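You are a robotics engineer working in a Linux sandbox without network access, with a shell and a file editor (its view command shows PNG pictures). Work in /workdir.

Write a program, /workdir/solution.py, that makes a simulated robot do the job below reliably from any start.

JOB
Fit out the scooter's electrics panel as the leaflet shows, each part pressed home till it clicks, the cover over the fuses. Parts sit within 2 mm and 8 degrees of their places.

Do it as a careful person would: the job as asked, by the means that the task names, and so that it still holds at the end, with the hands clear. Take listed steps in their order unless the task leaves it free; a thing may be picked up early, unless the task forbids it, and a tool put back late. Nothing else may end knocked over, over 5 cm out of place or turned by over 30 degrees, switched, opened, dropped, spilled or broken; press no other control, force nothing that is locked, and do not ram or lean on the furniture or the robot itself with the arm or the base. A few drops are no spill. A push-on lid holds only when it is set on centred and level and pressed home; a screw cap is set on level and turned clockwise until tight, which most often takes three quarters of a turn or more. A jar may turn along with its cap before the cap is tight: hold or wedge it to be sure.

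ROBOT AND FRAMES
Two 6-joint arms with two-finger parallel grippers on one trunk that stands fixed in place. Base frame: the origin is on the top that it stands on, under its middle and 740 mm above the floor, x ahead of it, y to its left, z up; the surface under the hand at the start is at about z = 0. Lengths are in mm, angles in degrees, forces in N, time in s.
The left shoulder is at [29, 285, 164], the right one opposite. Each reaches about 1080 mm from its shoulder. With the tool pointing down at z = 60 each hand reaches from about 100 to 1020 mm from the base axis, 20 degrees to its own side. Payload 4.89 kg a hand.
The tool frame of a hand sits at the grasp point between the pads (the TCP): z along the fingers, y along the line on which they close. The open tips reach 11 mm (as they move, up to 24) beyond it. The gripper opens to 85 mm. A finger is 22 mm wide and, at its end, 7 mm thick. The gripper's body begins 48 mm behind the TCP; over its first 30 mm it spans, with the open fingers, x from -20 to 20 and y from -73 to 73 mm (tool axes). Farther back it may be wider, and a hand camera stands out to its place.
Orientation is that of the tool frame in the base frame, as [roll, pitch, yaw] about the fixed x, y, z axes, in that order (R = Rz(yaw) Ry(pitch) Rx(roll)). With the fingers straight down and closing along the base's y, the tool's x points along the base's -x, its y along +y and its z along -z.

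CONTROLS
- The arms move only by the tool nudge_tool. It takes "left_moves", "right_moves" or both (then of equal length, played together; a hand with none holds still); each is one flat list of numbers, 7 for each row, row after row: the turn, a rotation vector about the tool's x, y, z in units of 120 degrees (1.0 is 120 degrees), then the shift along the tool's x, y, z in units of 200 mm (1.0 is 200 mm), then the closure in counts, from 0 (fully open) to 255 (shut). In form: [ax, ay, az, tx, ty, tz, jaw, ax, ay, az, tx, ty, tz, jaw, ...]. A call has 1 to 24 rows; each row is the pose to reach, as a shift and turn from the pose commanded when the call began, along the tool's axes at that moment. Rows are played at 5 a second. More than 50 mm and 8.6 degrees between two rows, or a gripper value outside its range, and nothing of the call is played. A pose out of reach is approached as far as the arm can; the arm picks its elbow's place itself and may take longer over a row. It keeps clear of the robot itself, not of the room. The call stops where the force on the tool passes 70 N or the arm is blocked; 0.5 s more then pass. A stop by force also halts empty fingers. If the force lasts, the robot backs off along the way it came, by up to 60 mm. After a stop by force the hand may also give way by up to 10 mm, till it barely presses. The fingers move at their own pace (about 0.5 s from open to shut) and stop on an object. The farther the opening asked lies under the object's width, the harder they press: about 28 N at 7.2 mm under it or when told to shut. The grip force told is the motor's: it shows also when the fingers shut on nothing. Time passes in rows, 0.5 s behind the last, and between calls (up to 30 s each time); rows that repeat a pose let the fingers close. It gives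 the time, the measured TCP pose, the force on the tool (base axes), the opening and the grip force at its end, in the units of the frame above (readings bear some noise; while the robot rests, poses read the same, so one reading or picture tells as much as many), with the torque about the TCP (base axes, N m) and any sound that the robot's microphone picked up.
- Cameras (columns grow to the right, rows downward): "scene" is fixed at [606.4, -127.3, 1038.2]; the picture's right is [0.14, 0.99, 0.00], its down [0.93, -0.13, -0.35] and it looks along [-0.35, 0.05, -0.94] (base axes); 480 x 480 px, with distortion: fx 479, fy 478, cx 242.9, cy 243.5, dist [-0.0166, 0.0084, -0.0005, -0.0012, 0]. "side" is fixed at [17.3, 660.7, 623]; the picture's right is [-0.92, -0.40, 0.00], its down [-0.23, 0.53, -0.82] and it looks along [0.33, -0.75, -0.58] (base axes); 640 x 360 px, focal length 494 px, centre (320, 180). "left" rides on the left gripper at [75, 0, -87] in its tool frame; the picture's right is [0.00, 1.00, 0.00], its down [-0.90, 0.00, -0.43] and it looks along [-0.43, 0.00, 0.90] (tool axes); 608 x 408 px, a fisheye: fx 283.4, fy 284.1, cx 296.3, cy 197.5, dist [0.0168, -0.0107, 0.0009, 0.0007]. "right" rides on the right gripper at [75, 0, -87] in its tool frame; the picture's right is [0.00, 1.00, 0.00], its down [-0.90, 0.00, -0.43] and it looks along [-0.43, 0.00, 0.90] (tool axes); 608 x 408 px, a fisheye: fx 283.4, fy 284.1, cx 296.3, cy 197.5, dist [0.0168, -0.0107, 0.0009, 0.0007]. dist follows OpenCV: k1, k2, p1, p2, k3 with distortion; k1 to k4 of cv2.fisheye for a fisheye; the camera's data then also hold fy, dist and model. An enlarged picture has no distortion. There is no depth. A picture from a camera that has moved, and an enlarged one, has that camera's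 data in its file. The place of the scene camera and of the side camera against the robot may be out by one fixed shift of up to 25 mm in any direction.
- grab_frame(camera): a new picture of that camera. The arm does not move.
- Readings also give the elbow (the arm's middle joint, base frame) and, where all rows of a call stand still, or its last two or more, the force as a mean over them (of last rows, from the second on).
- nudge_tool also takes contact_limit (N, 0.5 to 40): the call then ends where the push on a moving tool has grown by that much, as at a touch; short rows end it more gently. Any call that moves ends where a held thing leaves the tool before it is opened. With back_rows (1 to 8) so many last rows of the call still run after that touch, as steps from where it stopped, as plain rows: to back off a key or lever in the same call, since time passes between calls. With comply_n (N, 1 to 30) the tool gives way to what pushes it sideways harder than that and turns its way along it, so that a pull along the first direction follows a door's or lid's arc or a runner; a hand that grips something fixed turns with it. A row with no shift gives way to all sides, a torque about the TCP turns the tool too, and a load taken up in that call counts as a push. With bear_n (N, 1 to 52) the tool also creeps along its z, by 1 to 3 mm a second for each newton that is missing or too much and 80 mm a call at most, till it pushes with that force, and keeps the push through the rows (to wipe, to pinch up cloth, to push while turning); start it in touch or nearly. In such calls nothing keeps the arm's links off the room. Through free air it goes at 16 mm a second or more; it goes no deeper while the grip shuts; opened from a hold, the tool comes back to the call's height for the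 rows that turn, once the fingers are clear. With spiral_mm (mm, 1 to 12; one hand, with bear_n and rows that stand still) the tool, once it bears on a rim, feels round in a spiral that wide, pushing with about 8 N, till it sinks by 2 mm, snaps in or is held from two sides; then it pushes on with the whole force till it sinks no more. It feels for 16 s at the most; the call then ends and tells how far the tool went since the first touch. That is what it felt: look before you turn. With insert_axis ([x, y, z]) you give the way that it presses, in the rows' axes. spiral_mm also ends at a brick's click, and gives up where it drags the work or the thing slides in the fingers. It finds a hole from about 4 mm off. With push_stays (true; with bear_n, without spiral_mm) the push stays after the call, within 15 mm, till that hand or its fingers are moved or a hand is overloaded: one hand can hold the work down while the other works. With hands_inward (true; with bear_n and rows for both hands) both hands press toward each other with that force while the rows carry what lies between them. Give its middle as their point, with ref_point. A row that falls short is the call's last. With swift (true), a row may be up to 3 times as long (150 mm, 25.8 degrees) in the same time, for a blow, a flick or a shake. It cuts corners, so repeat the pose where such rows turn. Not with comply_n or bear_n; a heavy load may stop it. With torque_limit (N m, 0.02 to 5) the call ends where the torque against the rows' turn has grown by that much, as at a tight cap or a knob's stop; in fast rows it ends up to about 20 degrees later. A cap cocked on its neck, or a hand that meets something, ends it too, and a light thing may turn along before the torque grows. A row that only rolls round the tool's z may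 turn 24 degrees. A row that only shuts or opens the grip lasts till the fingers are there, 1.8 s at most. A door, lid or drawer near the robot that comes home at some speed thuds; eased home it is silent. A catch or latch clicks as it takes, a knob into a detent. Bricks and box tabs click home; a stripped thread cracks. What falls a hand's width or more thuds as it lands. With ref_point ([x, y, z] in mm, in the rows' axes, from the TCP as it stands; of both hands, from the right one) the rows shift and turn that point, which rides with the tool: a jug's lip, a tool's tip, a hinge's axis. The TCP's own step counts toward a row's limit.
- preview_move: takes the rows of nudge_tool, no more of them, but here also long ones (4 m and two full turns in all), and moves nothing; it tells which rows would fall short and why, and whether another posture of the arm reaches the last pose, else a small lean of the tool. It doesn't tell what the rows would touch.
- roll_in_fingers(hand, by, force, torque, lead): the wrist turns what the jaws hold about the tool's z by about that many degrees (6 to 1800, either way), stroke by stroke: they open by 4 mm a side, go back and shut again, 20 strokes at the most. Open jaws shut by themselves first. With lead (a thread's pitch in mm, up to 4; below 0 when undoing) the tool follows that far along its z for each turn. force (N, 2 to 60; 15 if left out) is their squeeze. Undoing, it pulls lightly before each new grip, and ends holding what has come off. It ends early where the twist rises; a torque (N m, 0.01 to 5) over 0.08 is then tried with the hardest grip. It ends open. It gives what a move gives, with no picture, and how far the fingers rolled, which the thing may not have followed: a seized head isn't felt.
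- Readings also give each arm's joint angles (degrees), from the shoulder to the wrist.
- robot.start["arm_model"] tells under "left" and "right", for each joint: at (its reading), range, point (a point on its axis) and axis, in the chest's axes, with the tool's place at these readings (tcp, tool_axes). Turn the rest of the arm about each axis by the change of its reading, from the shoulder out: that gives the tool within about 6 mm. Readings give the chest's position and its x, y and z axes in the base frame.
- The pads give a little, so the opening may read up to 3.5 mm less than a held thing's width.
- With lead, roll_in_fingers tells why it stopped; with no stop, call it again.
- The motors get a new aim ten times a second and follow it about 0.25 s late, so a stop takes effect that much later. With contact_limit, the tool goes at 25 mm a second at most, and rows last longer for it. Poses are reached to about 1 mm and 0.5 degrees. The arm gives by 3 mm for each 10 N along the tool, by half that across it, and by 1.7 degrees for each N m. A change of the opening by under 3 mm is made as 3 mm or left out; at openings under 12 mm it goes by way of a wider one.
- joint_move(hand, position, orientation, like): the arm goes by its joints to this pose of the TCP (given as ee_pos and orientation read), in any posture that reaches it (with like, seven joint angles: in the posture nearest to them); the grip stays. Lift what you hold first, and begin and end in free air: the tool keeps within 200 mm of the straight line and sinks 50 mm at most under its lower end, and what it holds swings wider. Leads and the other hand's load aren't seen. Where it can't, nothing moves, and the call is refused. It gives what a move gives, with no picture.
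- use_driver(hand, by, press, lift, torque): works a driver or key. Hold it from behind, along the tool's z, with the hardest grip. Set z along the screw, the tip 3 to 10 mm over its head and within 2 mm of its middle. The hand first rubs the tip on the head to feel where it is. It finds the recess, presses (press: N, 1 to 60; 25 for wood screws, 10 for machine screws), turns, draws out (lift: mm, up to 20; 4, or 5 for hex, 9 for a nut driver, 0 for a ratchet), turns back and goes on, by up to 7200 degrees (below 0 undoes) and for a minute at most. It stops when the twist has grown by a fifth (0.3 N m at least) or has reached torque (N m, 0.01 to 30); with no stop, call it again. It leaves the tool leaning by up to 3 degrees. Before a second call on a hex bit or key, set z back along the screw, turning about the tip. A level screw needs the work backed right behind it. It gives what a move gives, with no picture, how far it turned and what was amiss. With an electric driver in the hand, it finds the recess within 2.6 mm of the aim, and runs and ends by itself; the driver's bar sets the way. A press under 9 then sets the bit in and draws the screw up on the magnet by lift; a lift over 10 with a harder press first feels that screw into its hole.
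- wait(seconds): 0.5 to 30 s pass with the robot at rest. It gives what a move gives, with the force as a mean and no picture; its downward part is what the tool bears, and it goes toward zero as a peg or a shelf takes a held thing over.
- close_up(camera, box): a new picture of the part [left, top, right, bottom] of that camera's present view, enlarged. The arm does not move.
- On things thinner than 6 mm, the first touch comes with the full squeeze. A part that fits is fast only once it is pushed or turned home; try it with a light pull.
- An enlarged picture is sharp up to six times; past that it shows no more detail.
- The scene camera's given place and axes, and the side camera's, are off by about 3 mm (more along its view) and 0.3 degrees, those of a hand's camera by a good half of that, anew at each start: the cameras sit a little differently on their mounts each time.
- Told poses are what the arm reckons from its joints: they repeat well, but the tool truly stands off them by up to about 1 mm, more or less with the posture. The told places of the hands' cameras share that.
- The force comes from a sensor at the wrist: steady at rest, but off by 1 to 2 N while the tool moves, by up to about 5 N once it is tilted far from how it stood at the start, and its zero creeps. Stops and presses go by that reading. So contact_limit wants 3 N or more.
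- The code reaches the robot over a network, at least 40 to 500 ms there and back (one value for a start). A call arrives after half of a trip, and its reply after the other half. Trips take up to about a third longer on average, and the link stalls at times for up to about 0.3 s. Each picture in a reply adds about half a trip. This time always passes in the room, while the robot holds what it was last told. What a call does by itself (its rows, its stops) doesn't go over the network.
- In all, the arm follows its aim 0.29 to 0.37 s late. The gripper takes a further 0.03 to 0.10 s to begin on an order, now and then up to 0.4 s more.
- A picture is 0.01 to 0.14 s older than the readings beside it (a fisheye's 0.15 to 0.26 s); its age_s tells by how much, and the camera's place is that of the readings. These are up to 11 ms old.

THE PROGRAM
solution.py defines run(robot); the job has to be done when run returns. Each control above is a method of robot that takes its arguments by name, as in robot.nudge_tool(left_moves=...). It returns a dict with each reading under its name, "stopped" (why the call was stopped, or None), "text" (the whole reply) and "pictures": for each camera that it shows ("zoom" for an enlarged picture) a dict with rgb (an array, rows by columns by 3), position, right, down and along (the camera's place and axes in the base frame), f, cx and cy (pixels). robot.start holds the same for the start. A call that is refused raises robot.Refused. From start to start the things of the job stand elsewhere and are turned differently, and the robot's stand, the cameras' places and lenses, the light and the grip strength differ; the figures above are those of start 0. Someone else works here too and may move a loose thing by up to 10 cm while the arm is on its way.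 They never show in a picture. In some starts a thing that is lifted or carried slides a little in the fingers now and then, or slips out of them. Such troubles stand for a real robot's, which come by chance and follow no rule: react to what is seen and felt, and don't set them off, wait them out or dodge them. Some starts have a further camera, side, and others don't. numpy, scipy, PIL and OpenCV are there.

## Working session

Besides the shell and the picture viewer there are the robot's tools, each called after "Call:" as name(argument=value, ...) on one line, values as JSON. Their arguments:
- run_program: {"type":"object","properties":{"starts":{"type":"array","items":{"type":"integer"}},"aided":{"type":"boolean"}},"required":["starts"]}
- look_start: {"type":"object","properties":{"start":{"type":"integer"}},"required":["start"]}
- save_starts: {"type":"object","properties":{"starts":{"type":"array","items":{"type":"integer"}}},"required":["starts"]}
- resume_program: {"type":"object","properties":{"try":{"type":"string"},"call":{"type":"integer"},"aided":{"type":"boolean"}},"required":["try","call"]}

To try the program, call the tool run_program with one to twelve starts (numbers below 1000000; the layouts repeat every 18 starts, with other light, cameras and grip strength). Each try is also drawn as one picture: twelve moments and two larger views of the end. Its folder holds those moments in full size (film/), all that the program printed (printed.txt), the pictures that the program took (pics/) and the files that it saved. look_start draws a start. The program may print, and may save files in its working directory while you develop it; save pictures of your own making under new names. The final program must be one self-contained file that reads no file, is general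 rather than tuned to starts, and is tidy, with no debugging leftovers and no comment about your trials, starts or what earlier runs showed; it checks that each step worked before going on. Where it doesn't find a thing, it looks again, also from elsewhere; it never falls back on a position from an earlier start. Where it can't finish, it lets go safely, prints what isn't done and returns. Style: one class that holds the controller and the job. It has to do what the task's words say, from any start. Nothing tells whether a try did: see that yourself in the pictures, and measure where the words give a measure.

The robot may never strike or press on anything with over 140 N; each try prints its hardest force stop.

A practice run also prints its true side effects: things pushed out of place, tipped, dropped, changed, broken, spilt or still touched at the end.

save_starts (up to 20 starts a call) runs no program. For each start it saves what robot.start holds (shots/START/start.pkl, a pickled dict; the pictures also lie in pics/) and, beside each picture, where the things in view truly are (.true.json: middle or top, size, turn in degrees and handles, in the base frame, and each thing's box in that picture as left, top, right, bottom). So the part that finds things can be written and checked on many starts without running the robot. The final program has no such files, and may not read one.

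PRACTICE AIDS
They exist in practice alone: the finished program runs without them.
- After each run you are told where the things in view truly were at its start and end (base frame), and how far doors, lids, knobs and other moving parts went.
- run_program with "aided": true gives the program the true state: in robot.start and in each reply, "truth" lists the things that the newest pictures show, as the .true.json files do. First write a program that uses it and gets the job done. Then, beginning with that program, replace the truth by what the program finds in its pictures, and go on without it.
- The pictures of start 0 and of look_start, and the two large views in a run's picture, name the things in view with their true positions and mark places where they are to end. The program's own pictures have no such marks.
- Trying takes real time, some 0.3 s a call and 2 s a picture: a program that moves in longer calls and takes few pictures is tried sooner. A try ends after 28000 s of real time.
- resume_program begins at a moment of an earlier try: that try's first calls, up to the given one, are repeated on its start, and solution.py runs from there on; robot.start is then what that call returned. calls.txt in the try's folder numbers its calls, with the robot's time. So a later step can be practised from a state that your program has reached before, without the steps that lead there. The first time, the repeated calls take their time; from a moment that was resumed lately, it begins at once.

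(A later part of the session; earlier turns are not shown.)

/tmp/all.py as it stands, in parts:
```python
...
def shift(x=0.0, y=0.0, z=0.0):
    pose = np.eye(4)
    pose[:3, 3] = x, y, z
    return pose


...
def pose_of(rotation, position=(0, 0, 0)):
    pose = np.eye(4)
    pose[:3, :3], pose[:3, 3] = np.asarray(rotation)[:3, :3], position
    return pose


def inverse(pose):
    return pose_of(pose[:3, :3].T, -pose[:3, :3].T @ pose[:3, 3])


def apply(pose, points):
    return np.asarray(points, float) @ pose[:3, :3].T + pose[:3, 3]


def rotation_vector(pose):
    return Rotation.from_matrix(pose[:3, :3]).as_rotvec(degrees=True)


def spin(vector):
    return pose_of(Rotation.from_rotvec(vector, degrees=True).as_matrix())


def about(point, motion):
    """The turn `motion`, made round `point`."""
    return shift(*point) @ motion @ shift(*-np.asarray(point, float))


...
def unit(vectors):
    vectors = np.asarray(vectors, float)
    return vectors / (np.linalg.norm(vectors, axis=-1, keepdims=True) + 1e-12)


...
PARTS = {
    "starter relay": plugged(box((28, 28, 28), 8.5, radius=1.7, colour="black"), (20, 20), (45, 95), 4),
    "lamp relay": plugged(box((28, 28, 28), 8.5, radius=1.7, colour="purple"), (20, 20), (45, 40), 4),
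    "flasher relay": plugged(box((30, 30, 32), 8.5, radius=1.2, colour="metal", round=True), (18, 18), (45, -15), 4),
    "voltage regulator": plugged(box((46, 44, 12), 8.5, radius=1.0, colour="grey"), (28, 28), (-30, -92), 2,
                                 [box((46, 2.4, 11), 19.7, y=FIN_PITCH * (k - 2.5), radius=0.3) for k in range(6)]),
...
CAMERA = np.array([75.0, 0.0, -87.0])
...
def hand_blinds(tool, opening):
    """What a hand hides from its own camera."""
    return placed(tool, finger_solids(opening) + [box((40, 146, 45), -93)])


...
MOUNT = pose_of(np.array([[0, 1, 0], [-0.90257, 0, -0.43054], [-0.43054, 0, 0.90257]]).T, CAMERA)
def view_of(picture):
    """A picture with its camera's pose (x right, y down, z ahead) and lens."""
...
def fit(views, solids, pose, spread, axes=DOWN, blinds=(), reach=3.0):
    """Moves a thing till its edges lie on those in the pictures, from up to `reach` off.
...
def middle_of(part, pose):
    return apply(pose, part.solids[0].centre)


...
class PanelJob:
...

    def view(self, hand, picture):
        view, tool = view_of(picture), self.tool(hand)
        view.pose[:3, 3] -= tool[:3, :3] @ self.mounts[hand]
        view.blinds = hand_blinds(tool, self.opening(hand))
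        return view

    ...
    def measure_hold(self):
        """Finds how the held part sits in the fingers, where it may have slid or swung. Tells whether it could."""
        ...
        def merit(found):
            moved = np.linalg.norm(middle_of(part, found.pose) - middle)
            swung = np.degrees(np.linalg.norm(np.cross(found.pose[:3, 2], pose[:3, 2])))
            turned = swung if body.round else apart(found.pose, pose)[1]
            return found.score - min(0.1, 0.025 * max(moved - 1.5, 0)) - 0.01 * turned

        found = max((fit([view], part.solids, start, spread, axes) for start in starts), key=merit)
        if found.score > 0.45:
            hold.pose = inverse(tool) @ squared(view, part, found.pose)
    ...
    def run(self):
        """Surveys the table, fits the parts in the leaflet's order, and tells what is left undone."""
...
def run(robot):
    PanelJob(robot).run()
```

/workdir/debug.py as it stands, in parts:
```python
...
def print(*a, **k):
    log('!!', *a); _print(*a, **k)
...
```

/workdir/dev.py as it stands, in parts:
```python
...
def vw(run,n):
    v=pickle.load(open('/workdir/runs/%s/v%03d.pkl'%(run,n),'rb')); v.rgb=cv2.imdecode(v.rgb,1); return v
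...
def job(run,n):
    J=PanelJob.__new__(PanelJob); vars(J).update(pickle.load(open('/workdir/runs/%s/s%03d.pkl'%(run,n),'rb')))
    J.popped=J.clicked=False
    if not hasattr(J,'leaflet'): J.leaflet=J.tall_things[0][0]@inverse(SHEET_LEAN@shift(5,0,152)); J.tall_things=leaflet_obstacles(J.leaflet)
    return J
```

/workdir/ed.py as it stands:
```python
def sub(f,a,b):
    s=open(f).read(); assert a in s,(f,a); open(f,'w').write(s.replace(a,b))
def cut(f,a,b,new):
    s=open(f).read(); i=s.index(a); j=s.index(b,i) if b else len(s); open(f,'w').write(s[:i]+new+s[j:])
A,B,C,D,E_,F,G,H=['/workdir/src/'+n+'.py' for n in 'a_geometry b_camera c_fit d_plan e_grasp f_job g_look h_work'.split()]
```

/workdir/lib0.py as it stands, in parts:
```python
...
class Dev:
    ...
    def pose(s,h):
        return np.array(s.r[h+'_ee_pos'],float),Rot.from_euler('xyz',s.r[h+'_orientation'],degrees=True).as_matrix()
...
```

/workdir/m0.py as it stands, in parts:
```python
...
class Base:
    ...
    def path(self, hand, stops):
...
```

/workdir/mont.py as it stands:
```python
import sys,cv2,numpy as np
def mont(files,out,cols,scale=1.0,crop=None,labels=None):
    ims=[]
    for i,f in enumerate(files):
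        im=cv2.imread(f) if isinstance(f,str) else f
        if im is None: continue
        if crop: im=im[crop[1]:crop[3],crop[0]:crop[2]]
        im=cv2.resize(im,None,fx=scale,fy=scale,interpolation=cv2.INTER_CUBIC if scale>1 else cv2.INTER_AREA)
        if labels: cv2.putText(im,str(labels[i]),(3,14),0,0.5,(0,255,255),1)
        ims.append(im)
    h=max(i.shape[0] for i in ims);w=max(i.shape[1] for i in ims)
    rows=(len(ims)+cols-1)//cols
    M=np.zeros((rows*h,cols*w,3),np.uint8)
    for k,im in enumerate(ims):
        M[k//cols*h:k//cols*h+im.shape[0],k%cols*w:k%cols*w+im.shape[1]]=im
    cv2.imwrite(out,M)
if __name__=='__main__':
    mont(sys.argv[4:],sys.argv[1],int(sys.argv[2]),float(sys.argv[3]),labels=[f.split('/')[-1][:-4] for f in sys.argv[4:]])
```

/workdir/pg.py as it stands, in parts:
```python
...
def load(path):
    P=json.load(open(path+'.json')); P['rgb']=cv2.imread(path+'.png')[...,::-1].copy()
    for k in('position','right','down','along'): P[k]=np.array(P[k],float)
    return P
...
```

```bash
cd /workdir && export OMP_NUM_THREADS=1 && cat > t63.py <<'E'
from dev import *
S=pickle.load(open('holdset.pkl','rb')); out=[]
for c in S:
    if not c.run.startswith(('023','024','025','031')): continue
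    v0,v=vw(c.run,c.n0),vw(c.run,c.n1); part=PARTS[c.name]; body=part.solids[0]
    tool=v.pose@inverse(inverse(v0.tool)@v0.pose); v.blinds=hand_blinds(tool,v.opening); pose=tool@c.first
    middle,across=middle_of(part,pose),tool[:3,1]
    aside=unit(np.cross(across,middle-v.pose[:3,3])); axes=pose_of(np.array([aside,across,np.cross(aside,across)]).T)
    def row(f):
        return (*apply(inverse(axes),middle_of(part,f.pose)-middle), rotation_vector(f.pose@inverse(pose))@across, f.score, f.share)
    fr=fit([v],part.solids,pose,[0.5,0.5,0.3,0.3,0.3,0.3],axes,reach=1.0)
    starts=[shift(*apply(axes,[s,0,d]))@about(middle,spin(p*across))@pose for s in (0,-4,4,-8,8) for d in (0,3) for p in (0,-10,10)]
    free=[row(fit([v],part.solids,s,[2,1,3,0.3,1.5,0.3],axes)) for s in starts]
    out.append(Record(run=c.run,name=c.name,n1=c.n1,press=c.press,cfg=c.holds[1][4:],old=c.holds[1][1],stale=(inverse(v.tool)@tool)[:3,3],frozen=np.array(row(fr)),free=np.array(free)))
pickle.dump(out,open('holdfits.pkl','wb'))
E
time python t63.py; cat > t64.py <<'E'
from dev import *
O=pickle.load(open('holdfits.pkl','rb'))
def merit(r): return r[...,4]-np.minimum(0.1,0.025*np.maximum(np.linalg.norm(r[...,:3],axis=-1)-1.5,0))-0.01*np.abs(r[...,3])
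st=np.array([np.linalg.norm(o.stale) for o in O]); print('stale mm pct',np.percentile(st,[10,50,90,99]))
B=np.array([o.free[merit(o.free).argmax()] for o in O]); mv=np.linalg.norm(B[:,:3],axis=1)
print('moved pct',np.percentile(mv,[10,25,50,75,90]),'old',np.percentile([np.linalg.norm(o.old) for o in O],[10,25,50,75,90]))
for o,b in zip(O,B):
    if np.linalg.norm(b[:3])>1.3 or len(o.press)>1: print(o.run,o.name[:7],len(o.press),o.cfg,'stale',o.stale.round(1),'free',b[:5].round(2),'frozen',o.frozen[:5].round(2),'diff %.2f'%(merit(b)-merit(o.frozen)))
E
python t64.py
```

```text
stale mm pct [0.35 0.78 1.5  1.89]
moved pct [0.08 0.16 0.29 0.7  1.95] old [0.4  0.66 0.98 1.47 2.12]
023_start403 fuse co 1 (0, 'top') stale [-0.4  0.2  0.2] free [ 2.02 -0.07  2.52  1.05  0.78] frozen [ 0.36 -0.24  0.09  0.07  0.58] diff 0.14
023_start404 lamp re 1 (61, 'top') stale [ 0.3 -1.3 -0.5] free [ 3.04 -0.08  2.22  0.13  0.94] frozen [-0.06 -0.08  0.01 -0.01  0.38] diff 0.50
023_start404 fuse co 1 (0, 'top') stale [-0.3 -1.1 -0.2] free [ 0.64  0.22  1.33 -0.54  0.73] frozen [-0.02  0.04  0.07 -0.1   0.68] diff 0.04
023_start405 starter 1 (45, 'low') stale [-1.8 -0.2  0.6] free [ 2.63  0.02  0.31 -0.16  0.91] frozen [ 0.27 -0.01  0.06  0.06  0.53] diff 0.35
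023_start406 starter 7 (45, 'low') stale [-1.   0.6  0.1] free [ 0.08 -0.05  0.68 -0.41  0.83] frozen [ 0.07 -0.08  0.07 -0.    0.8 ] diff 0.02
023_start407 lamp re 1 (45, 'low') stale [-1.   0.8 -0.8] free [ 4.12 -0.05  4.94 -0.23  0.74] frozen [ 0.29 -0.22  0.05 -0.01  0.67] diff -0.03
023_start407 ignitio 1 (14, 'top') stale [-0.6  0.3  0.3] free [ 2.   -0.07  3.69  1.49  0.93] frozen [ 0.02 -0.11 -0.08  0.1   0.37] diff 0.48
023_start409 flasher 17 (60, 'low') stale [-1.  -0.8  0.8] free [0.33 0.07 2.3  0.13 0.8 ] frozen [-0.06 -0.06  0.01  0.01  0.74] diff 0.04
023_start410 starter 1 (59, 'top') stale [-0.  -0.4 -0.6] free [ 0.06  0.11  1.48 -1.53  0.81] frozen [-0.05  0.14  0.    0.06  0.71] diff 0.09
024_start412 starter 1 (61, 'low') stale [-1.4  0.3  0.5] free [ 0.1   0.11  8.56 -1.13  0.86] frozen [-0.93  0.43  0.09  0.06  0.64] diff 0.11
024_start412 lamp re 1 (45, 'low') stale [-1.4 -0.3 -0.3] free [ 1.18 -0.06  3.27 -1.41  0.91] frozen [ 0.99 -0.4   0.09  0.08  0.71] diff 0.14
024_start413 lamp re 1 (59, 'top') stale [ 0.6 -0.6  0.1] free [ 0.17 -0.07  1.32 -1.78  0.93] frozen [ 0.06 -0.07  0.01 -0.03  0.85] diff 0.06
024_start414 starter 1 (61, 'low') stale [-1.4  0.5  0.7] free [ 2.22  0.18 -0.01  1.55  0.88] frozen [ 1.07  0.15 -0.09 -0.    0.62] diff 0.22
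024_start414 lamp re 1 (60, 'top') stale [-0.   0.4  0.3] free [ 0.68 -0.08  3.34 -0.34  0.94] frozen [ 0.79 -0.09  0.22  0.04  0.42] diff 0.47
024_start414 ignitio 1 (0, 'top') stale [0.5 0.7 0.2] free [ 1.78 -0.09  2.32 -0.74  0.95] frozen [ 0.13 -0.04  0.04 -0.04  0.39] diff 0.51
024_start416 starter 1 (59, 'top') stale [ 0.5 -0.2 -0. ] free [ 0.18  0.16 -1.28  0.35  0.76] frozen [ 0.17 -0.01 -0.08 -0.04  0.62] diff 0.13
024_start416 lamp re 1 (46, 'low') stale [-0.7  0.2 -0.1] free [ 3.2   0.02  0.7  -0.16  0.92] frozen [ 0.08  0.04 -0.04 -0.04  0.54] diff 0.34
024_start416 diode p 13 (60, 'low') stale [-0.7 -0.5  0.2] free [ 0.44 -0.25  3.55 -0.61  0.87] frozen [ 0.06  0.05 -0.04  0.02  0.88] diff -0.07
024_start417 starter 1 (45, 'low') stale [-0.6 -1.3  0.2] free [ 1.99 -0.06  0.29  0.71  0.88] frozen [ 1.05 -0.03 -0.02 -0.03  0.57] diff 0.28
024_start417 ignitio 1 (0, 'top') stale [0.4 0.4 0.4] free [ 1.79  0.06  2.02 -1.98  0.81] frozen [ 0.96 -0.24  0.03  0.13  0.43] diff 0.34
024_start423 starter 1 (45, 'low') stale [-1.   0.   0.4] free [-0.35 -0.06  1.41  0.85  0.84] frozen [ 0.03 -0.06 -0.03 -0.02  0.83] diff 0.00
024_start423 flasher 1 (30, 'low') stale [-0.4 -0.8  0.1] free [2.77 0.11 1.14 0.15 0.82] frozen [ 0.17 -0.27 -0.02  0.02  0.21] diff 0.57
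024_start423 ignitio 1 (1, 'top') stale [ 0.4  0.1 -0. ] free [ 2.63 -0.08  3.41 -0.43  0.95] frozen [ 0.36 -0.05  0.11 -0.2   0.33] diff 0.55
024_start427 starter 1 (45, 'top') stale [ 0.8 -0.5  0.1] free [3.94 0.   2.   0.39 0.84] frozen [-0.18 -0.02 -0.01 -0.02  0.53] diff 0.24
024_start427 lamp re 1 (45, 'low') stale [-1.3  0.1  0. ] free [0.58 0.01 2.   1.99 0.92] frozen [ 0.03 -0.02  0.03  0.    0.95] diff -0.06
024_start428 starter 1 (59, 'top') stale [-0.  -0.4  0. ] free [ 0.02  0.07  1.87 -1.79  0.74] frozen [-0.12  0.06  0.01  0.04  0.66] diff 0.05
024_start428 fuse co 1 (1, 'top') stale [0.2 0.  0.1] free [ 0.57  0.21  1.16 -0.89  0.68] frozen [ 0.09 -0.02 -0.02 -0.07  0.64] diff 0.04
024_start429 lamp re 1 (47, 'low') stale [-1.3  0.6 -0.2] free [ 2.96 -0.03 -1.05 -0.33  0.84] frozen [ 0.57 -0.04 -0.01  0.16  0.46] diff 0.34
024_start429 diode p 1 (61, 'low') stale [0.  0.  0.6] free [ 0.31 -0.02  1.93  1.06  0.88] frozen [ 0.19 -0.02  0.11  0.07  0.78] diff 0.08
024_start431 starter 1 (60, 'top') stale [ 0.3 -0.  -0.1] free [ 0.04  0.06  1.51 -1.62  0.8 ] frozen [-0.11  0.01 -0.01  0.06  0.7 ] diff 0.08
025_start430 diode p 2 (60, 'top') stale [1.5 0.8 0.8] free [ 0.04 -0.28  1.43 -0.29  0.76] frozen [ 0.   -0.    0.01 -0.02  0.75] diff 0.00
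025_start432 lamp re 1 (60, 'top') stale [ 0.4 -0.   0.2] free [ 0.15 -0.06  1.57 -1.61  0.92] frozen [ 0.06 -0.03  0.03 -0.    0.81] diff 0.10
025_start432 flasher 1 (59, 'top') stale [1.2 0.7 0. ] free [ 2.52 -0.05  3.29 -8.58  0.83] frozen [-0.15 -0.24 -0.01  0.03  0.28] diff 0.40
025_start432 diode p 1 (60, 'low') stale [-0.4  0.7 -0.1] free [ 2.28  0.04 -0.71  0.91  0.94] frozen [ 0.45  0.04 -0.01  0.02  0.71] diff 0.20
025_start433 fuse co 1 (0, 'top') stale [ 0.4  0.4 -0.4] free [ 0.81  0.26  1.53 -0.71  0.68] frozen [ 0.07 -0.03 -0.02 -0.07  0.65] diff 0.02
025_start435 lamp re 13 (35, 'top') stale [ 1.8 -0.5 -0.5] free [ 0.06  0.06  0.51 -0.    0.95] frozen [ 0.06  0.06  0.07 -0.01  0.92] diff 0.03
025_start435 diode p 13 (60, 'low') stale [-0.8 -0.6  0.1] free [ 0.06 -0.03  0.23  0.19  0.9 ] frozen [ 0.04 -0.03  0.02  0.01  0.9 ] diff 0.00
025_start436 starter 1 (62, 'low') stale [-0.5  0.4  0. ] free [ 0.98 -0.04  1.6   0.77  0.93] frozen [ 0.86 -0.04  0.24  0.11  0.81] diff 0.10
025_start436 diode p 1 (30, 'low') stale [-0.6  0.3  0.7] free [ 2.44 -0.07  0.87  0.19  0.85] frozen [-0.94 -0.06 -0.05 -0.04  0.34] diff 0.47
025_start440 starter 1 (45, 'low') stale [-0.9 -0.2  0.3] free [ 0.82 -0.12  3.84  0.05  0.75] frozen [ 0.29 -0.09  0.05 -0.04  0.5 ] diff 0.19
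025_start440 lamp re 1 (60, 'top') stale [ 0.5 -0.1 -0.1] free [4.21 0.01 5.11 1.83 0.89] frozen [ 0.09 -0.03  0.03  0.    0.24] diff 0.53
025_start440 diode p 1 (60, 'top') stale [1.  0.  0.2] free [ 0.07  0.    1.37 -0.94  0.85] frozen [ 0.02 -0.01 -0.01 -0.02  0.83] diff 0.01
025_start441 lamp re 1 (45, 'low') stale [-1.  -0.6 -0.4] free [ 0.41 -0.03  1.44  1.39  0.95] frozen [ 0.03 -0.02  0.03  0.02  0.93] diff -0.00
025_start441 flasher 1 (31, 'low') stale [-1.2 -0.5 -0.1] free [1.16 0.02 0.79 0.39 0.83] frozen [1.09 0.05 0.14 0.09 0.78] diff 0.05
025_start448 ignitio 1 (16, 'top') stale [-0.   0.3  0.4] free [1.17 0.03 2.77 1.6  0.84] frozen [ 0.39 -0.18  0.07  0.14  0.36] diff 0.43
025_start448 fuse co 1 (0, 'top') stale [-0.4 -0.4 -0.3] free [ 1.28 -0.17  2.42  1.17  0.63] frozen [-0.06 -0.41  0.16  0.03  0.52] diff 0.07
031_start512 starter 13 (45, 'low') stale [-1.4  0.5 -0.5] free [-0.08 -0.01 -0.13  0.03  0.88] frozen [-0.06 -0.01 -0.01 -0.01  0.88] diff 0.00
031_start512 lamp re 1 (60, 'top') stale [ 0.1 -0.1  0.2] free [ 0.07 -0.02  1.42 -2.03  0.92] frozen [-0.05 -0.02 -0.   -0.02  0.83] diff 0.07
031_start512 fuse co 1 (0, 'top') stale [-0.8 -0.1 -0.3] free [ 0.93  0.35  1.71 -0.41  0.68] frozen [ 0.14  0.07 -0.04 -0.02  0.67] diff 0.00
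031_start514 starter 1 (61, 'top') stale [0.3 0.9 0. ] free [ 0.04  0.04  1.31 -1.29  0.91] frozen [-0.05  0.01  0.02  0.03  0.82] diff 0.08
real	0m58.027s
user	0m55.997s
sys	0m0.755s
```

```bash
cd /workdir && export OMP_NUM_THREADS=1 && cat > t65.py <<'E'
from dev import *
import os
run='031_start512'
for n in [1,2,3,4,5,6,7,8,9,10,11,12,13,14,15,37,45,51,53,56,64,66,67,76,77,86,96,106,115,197,204,207,215,217,218]:
    if os.path.exists('runs/%s/v%03d.pkl'%(run,n)):
        v=vw(run,n); rel=inverse(v.tool)@v.pose
        print(n,v.hand,'cam in tool',rel[:3,3],'rot',rotation_vector(rel@inverse(MOUNT)),'tool at',v.tool[:3,3].round(),'down in tool',-v.tool[2,:3])
E
python t65.py; grep -h mount runs/02[345]*/log.txt | awk '{gsub(/[\[\]]/,""); print $4,$5,$6,$7}' | python -c "
import sys,numpy as np
R=[l.split() for l in sys.stdin]
for h in ('left','right'):
    a=np.array([r[1:] for r in R if r[0]==h],float); print(h,len(a),a.mean(0),a.std(0))"
```

```text
5 left cam in tool [ 75.95  -0.25 -87.96] rot [0.05 0.08 0.01] tool at [359. 311. 309.] down in tool [-0.44 -0.    0.9 ]
6 left cam in tool [ 74.2   -0.49 -89.73] rot [ 0.06  0.11 -0.01] tool at [359. 311. 309.] down in tool [-0.44 -0.    0.9 ]
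8 left cam in tool [ 74.11  -0.62 -89.6 ] rot [0.05 0.07 0.03] tool at [361.  71. 321.] down in tool [-0.18 -0.    0.98]
11 right cam in tool [ 75.21   0.3  -87.37] rot [-0.01 -0.06  0.01] tool at [ 360. -310.  309.] down in tool [-0.44 -0.    0.9 ]
12 right cam in tool [ 74.58   0.48 -85.18] rot [-0.01 -0.08  0.04] tool at [ 360. -310.  309.] down in tool [-0.44 -0.    0.9 ]
14 right cam in tool [ 74.65  -0.08 -85.16] rot [-0.09 -0.07  0.01] tool at [360. -71. 321.] down in tool [-0.18  0.01  0.98]
15 right cam in tool [ 74.85  -0.08 -85.12] rot [-0.12 -0.12  0.01] tool at [360. -71. 321.] down in tool [-0.18  0.01  0.98]
37 left cam in tool [ 73.67   0.36 -89.74] rot [-0.04  0.05 -0.02] tool at [108.  -2.  73.] down in tool [-0.26 -0.    0.97]
45 left cam in tool [ 73.86   0.24 -89.88] rot [-0.03  0.01  0.  ] tool at [108.  -0.  72.] down in tool [-0.26 -0.    0.97]
51 left cam in tool [ 73.9   -0.44 -89.67] rot [0.07 0.06 0.03] tool at [194. 175. 206.] down in tool [-0.09 -0.    1.  ]
53 left cam in tool [ 74.    -0.66 -89.67] rot [ 0.08  0.08 -0.04] tool at [189. 147. 120.] down in tool [-0.09 -0.    1.  ]
56 left cam in tool [ 74.7   -0.11 -89.14] rot [-0.03  0.04  0.02] tool at [198. 193.  72.] down in tool [-0.71 -0.    0.71]
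64 left cam in tool [ 74.41   0.03 -89.4 ] rot [-0.04  0.02 -0.03] tool at [199. 195.  72.] down in tool [-0.7   0.01  0.71]
66 left cam in tool [ 72.98   0.51 -89.94] rot [-0.07  0.02  0.01] tool at [342.  74.  91.] down in tool [ 0.71 -0.    0.7 ]
67 left cam in tool [ 72.91   0.51 -89.87] rot [-0.07  0.03  0.02] tool at [342.  74.  91.] down in tool [ 0.71 -0.    0.7 ]
76 left cam in tool [ 73.1    0.25 -89.83] rot [-0.04  0.08  0.02] tool at [338.  76.  92.] down in tool [0.74 0.   0.67]
77 left cam in tool [ 73.1    0.25 -89.83] rot [-0.03  0.08  0.01] tool at [338.  76.  92.] down in tool [0.74 0.   0.67]
86 left cam in tool [ 73.04   0.16 -89.61] rot [-0.09  0.01  0.11] tool at [335.  75.  92.] down in tool [ 0.74 -0.    0.67]
96 left cam in tool [ 72.79  -0.03 -89.8 ] rot [-0.04  0.05 -0.  ] tool at [337.  75.  92.] down in tool [ 0.75 -0.    0.66]
106 left cam in tool [ 72.94   0.26 -89.52] rot [-0.01  0.01  0.03] tool at [334.  76.  92.] down in tool [0.75 0.   0.66]
115 left cam in tool [ 72.86   0.1  -89.59] rot [-0.03  0.03  0.04] tool at [336.  74.  92.] down in tool [0.76 0.   0.65]
197 left cam in tool [ 72.89  -0.7  -89.82] rot [ 0.01 -0.01 -0.06] tool at [271. 240.  83.] down in tool [0.78 0.   0.62]
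204 left cam in tool [ 73.49  -0.66 -89.99] rot [ 0.06 -0.06  0.  ] tool at [195. 224. 129.] down in tool [-0.09  0.    1.  ]
207 left cam in tool [ 73.77  -0.44 -89.89] rot [ 0.02  0.07 -0.03] tool at [257. 232.  79.] down in tool [-0. -0.  1.]
215 left cam in tool [ 73.83  -0.27 -89.72] rot [-0.    0.11 -0.01] tool at [258. 230.  80.] down in tool [ 0.01 -0.01  1.  ]
217 left cam in tool [ 73.06  -0.64 -89.81] rot [ 0.04 -0.01 -0.02] tool at [357.  76.  93.] down in tool [-0.01  0.    1.  ]
218 left cam in tool [ 73.16  -0.74 -89.8 ] rot [ 0.04 -0.01 -0.04] tool at [357.  76.  93.] down in tool [-0.01  0.    1.  ]
left 36 [ 0.51        0.33861111 -0.70138889] [1.54282929 1.23874298 1.9703964 ]
right 36 [ 0.16694444  0.09361111 -0.34888889] [1.60590027 0.99843809 1.52257782]
```

```bash
cd /workdir && export OMP_NUM_THREADS=1 && cp -r src src_v7 && grep -n "CAMERA" src/*.py | head; python - <<'E'
import json,glob,numpy as np,pickle
from scipy.spatial.transform import Rotation
for k in range(0,18,3):
    s=pickle.load(open('shots/%d/start.pkl'%k,'rb'))
    print(k,[np.round(Rotation.from_euler('xyz',s[h+'_orientation'],degrees=True).as_matrix().T@(np.array(s['pictures'][h]['position'])-s[h+'_ee_pos']),1).tolist() for h in('left','right')])
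E
python - <<'E'
from ed import *
sub(G,'''    def view(self, hand, picture):
        view, tool = view_of(picture), self.tool(hand)
        view.pose[:3, 3] -= tool[:3, :3] @ self.mounts[hand]
''','''    def view(self, hand, picture):
        """The camera is placed by the tool that it rides on, since its told place strays with the arm's posture."""
        view, tool = view_of(picture), self.tool(hand)
        view.pose[:3, 3] = apply(tool, CAMERA - self.mounts[hand])
''')
sub(G,'''            return found.score - min(0.1, 0.025 * max(moved - 1.5, 0)) - 0.01 * turned

        found = max((fit([view], part.solids, start, spread, axes) for start in starts), key=merit)
''','''            return found.score + 0.05 * (found is stayed) - min(0.1, 0.025 * max(moved - 1.5, 0)) - 0.01 * turned

        stayed = fit([view], part.solids, pose, [0.5, 0.5, 0.25, 0.3, 0.3, 0.3], axes, reach=1)
        found = max(stayed, *(fit([view], part.solids, start, spread, axes) for start in starts), key=merit)
''')
E
diff -r src_v7 src; awk 'length>120' src/*.py | wc -l
cat > t66.py <<'E'
from dev import *
import os,re
rows=pickle.load(open('inserts.pkl','rb')); res=[]
for r in rows:
    if not r['run'].startswith(('024','025','031')): continue
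    n0,n1=r['holds'][0][0],r['holds'][1][0]
    if not os.path.exists('runs/%s/s%03d.pkl'%(r['run'],n0)): continue
    J=job(r['run'],n0)
    if not J.hold: continue
    H=J.hold; part=PARTS[H.name]; H.pose=H.plan.held.copy(); ch=[]; olds=[]
    for n in (n0,n1):
        v=vw(r['run'],n); v.pose[:3,3]=apply(v.tool,CAMERA-J.mounts[H.hand])
        J.zoom=lambda *a: v; J.tool=lambda h: v.tool
        b=H.pose; ok=J.measure_hold(); ch.append(middle_of(part,H.pose)-middle_of(part,b))
    res.append((r['run'],H.name,len(r['press']),ch[0],ch[1],r['holds'][0][1],r['holds'][1][1],ok))
for kind in ('fuse','unit','cover'):
    R=[x for x in res if PARTS[x[1]].kind==kind]
    for i,t in ((3,'first new'),(5,'first old'),(4,'second new'),(6,'second old')): print(kind,t,len(R),np.percentile([np.linalg.norm(x[i]) for x in R],[25,50,75,90]))
for x in res:
    if x[2]>1 or not x[7]: print(*x)
E
python t66.py
```

```text
src/a_geometry.py:227:CAMERA = np.array([75.0, 0.0, -87.0])
src/b_camera.py:5:MOUNT = pose_of(np.array([[0, 1, 0], [-0.90257, 0, -0.43054], [-0.43054, 0, 0.90257]]).T, CAMERA)
src/e_grasp.py:76:    return shift(*eye) @ turn("z", yaw) @ turn("y", tilt) @ DOWN @ shift(*-CAMERA)
src/f_job.py:230:            eye, middle = apply(shift(z=HOVER) @ tool, CAMERA), middle_of(PARTS[name], pose)
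src/g_look.py:225:            self.eyes.append(apply(lookout[1], CAMERA))
0 [[75.5, 0.3, -88.4], [75.3, -0.2, -87.4]]
3 [[74.8, -0.3, -88.3], [74.9, 0.3, -87.2]]
6 [[75.3, -0.5, -87.9], [74.9, 0.0, -87.3]]
9 [[75.3, -0.4, -87.9], [74.9, -0.1, -87.4]]
12 [[75.0, -0.3, -88.0], [75.0, -0.3, -87.5]]
15 [[75.2, -0.3, -88.2], [75.3, 0.0, -87.6]]
diff -r src_v7/g_look.py src/g_look.py
4a5
>         """The camera is placed by the tool that it rides on, since its told place strays with the arm's posture."""
6c7
<         view.pose[:3, 3] -= tool[:3, :3] @ self.mounts[hand]
---
>         view.pose[:3, 3] = apply(tool, CAMERA - self.mounts[hand])
281c282
<             return found.score - min(0.1, 0.025 * max(moved - 1.5, 0)) - 0.01 * turned
---
>             return found.score + 0.05 * (found is stayed) - min(0.1, 0.025 * max(moved - 1.5, 0)) - 0.01 * turned
283c284,285
<         found = max((fit([view], part.solids, start, spread, axes) for start in starts), key=merit)
---
>         stayed = fit([view], part.solids, pose, [0.5, 0.5, 0.25, 0.3, 0.3, 0.3], axes, reach=1)
>         found = max(stayed, *(fit([view], part.solids, start, spread, axes) for start in starts), key=merit)
0
fuse first new 140 [0.34 0.5  0.72 0.9 ]
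fuse first old 140 [0.29 0.42 0.66 0.9 ]
fuse second new 140 [0.15 0.22 0.36 0.44]
fuse second old 140 [0.33 0.53 0.71 0.94]
unit first new 169 [1.21 1.59 2.14 2.63]
unit first old 169 [0.68 1.02 1.33 1.65]
unit second new 169 [0.14 0.25 0.44 2.39]
unit second old 169 [0.62 0.99 1.59 2.27]
cover first new 27 [1.45 1.72 2.18 2.55]
cover first old 27 [0.7  0.93 1.18 1.36]
cover second new 27 [0.14 0.23 0.34 0.61]
cover second old 27 [0.73 0.98 1.33 1.73]
024_start412 orange fuse 2 [0.31 0.12 0.2 ] [0.17 0.15 0.12] [0.8  0.73 0.51] [-0.52 -0.42 -0.31] True
024_start416 diode pack 13 [-0.38  0.15 -0.19] [-0.04 -0.36  0.03] [-0.38  0.53  1.4 ] [-2.37 -0.07  3.39] True
024_start416 yellow fuse 2 [-0.21 -0.01 -0.12] [-0.16 -0.16 -0.09] [0.06 0.16 0.05] [-2.42 -0.47 -1.45] True
025_start430 diode pack 2 [-0.47  0.17  2.31] [-0.27 -0.07 -0.18] [-1.14  0.08  1.31] [ 0.81 -0.06  1.78] True
025_start432 yellow fuse 2 [0.29 0.02 0.24] [ 0.23 -0.11  0.2 ] [0.39 0.31 0.3 ] [ 0.17 -0.58  0.13] True
025_start432 orange fuse 13 [0.03 0.04 0.03] [ 0.17 -0.14  0.11] [0.26 0.13 0.17] [-0.16 -0.28 -0.1 ] True
025_start435 lamp relay 13 [ 0.7  -0.19  0.56] [-0.16 -0.25 -0.07] [-0.37 -0.19  2.64] [ 1.55 -0.42  0.13] True
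025_start435 diode pack 13 [-0.9  -0.26  1.28] [-0.29  0.16 -0.17] [-0.2  -0.15  0.78] [-2.91 -0.13  3.96] True
025_start436 green fuse 3 [ 0.3  -0.37  0.24] [0.11 0.2  0.08] [ 0.21 -0.7   0.17] [-0.16  0.6  -0.12] True
025_start437 red fuse 2 [0.22 0.   0.17] [-0.01 -0.09 -0.01] [ 0.14 -0.28  0.11] [-0.28 -0.03 -0.21] True
031_start512 starter relay 13 [-1.61  0.43  1.49] [-0.04  0.01 -0.02] [-0.7   0.7   0.73] [-2.66  0.45  2.63] True
```

```bash
cd /workdir && ls && md5sum solution.py final_b.py && diff -r src src_v7; cat build.sh
```

```text
__pycache__
at.pkl
ba.py
build.sh
cams2.pkl
debug.py
dev.py
drops.py
e1.py
e2.py
e3.py
e30.py
e31.py
e32.py
e33.py
e34.py
e35.py
e36.py
e37.py
e38.py
e39.py
e4.py
ed.py
exp1.py
exp2.py
exp3.py
exp4.py
exp5.py
exp6.py
exp7.py
fake.py
final_a.py
final_b.py
holdfits.pkl
holds.py
holdset.pkl
ins.py
inserts.pkl
lg.sh
lib0.py
m0.py
m1.py
mont.py
o1.txt
o2.txt
pg.py
pics
poses_0.pkl
poses_9.pkl
pp.sh
runs
shots
sl.py
sol_good.py
solution.py
src
src_old1
src_old2
src_v2
src_v3
src_v4
src_v5
src_v6
src_v7
st.py
start0
t1.py
t10.py
t11.py
t12.py
t13.py
t14.py
t15.py
t16.py
t17.py
t18.py
t19.py
t2.py
t20.py
t21.py
t22.py
t23.py
t24.py
t25.py
t26.py
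t27.py
t28.py
t29.py
t3.py
t30.py
t31.py
t32.py
t33.py
t34.py
t35.py
t36.py
t37.py
t38.py
t39.py
t4.py
t40.py
t41.py
t42.py
t43.py
t44.py
t45.py
t46.py
t47.py
t48.py
t49.py
t5.py
t50.py
t51.py
t52.py
t53.py
t54.py
t55.py
t56.py
t57.py
t58.py
t59.py
t6.py
t60.py
t61.py
t62.py
t63.py
t64.py
t65.py
t66.py
t7.py
t8.py
t9.py
unused.py
v
664ac061e80568854d92feb88b7d47dc  solution.py
664ac061e80568854d92feb88b7d47dc  final_b.py
diff -r src/g_look.py src_v7/g_look.py
5d4
<         """The camera is placed by the tool that it rides on, since its told place strays with the arm's posture."""
7c6
<         view.pose[:3, 3] = apply(tool, CAMERA - self.mounts[hand])
---
>         view.pose[:3, 3] -= tool[:3, :3] @ self.mounts[hand]
282c281
<             return found.score + 0.05 * (found is stayed) - min(0.1, 0.025 * max(moved - 1.5, 0)) - 0.01 * turned
---
>             return found.score - min(0.1, 0.025 * max(moved - 1.5, 0)) - 0.01 * turned
284,285c283
<         stayed = fit([view], part.solids, pose, [0.5, 0.5, 0.25, 0.3, 0.3, 0.3], axes, reach=1)
<         found = max(stayed, *(fit([view], part.solids, start, spread, axes) for start in starts), key=merit)
---
>         found = max((fit([view], part.solids, start, spread, axes) for start in starts), key=merit)
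#!/bin/bash
cd /workdir; cat src/[a-h]_*.py > solution.py; [ "$1" = final ] || cat debug.py >> solution.py; python -m py_compile solution.py && wc -l solution.py
```

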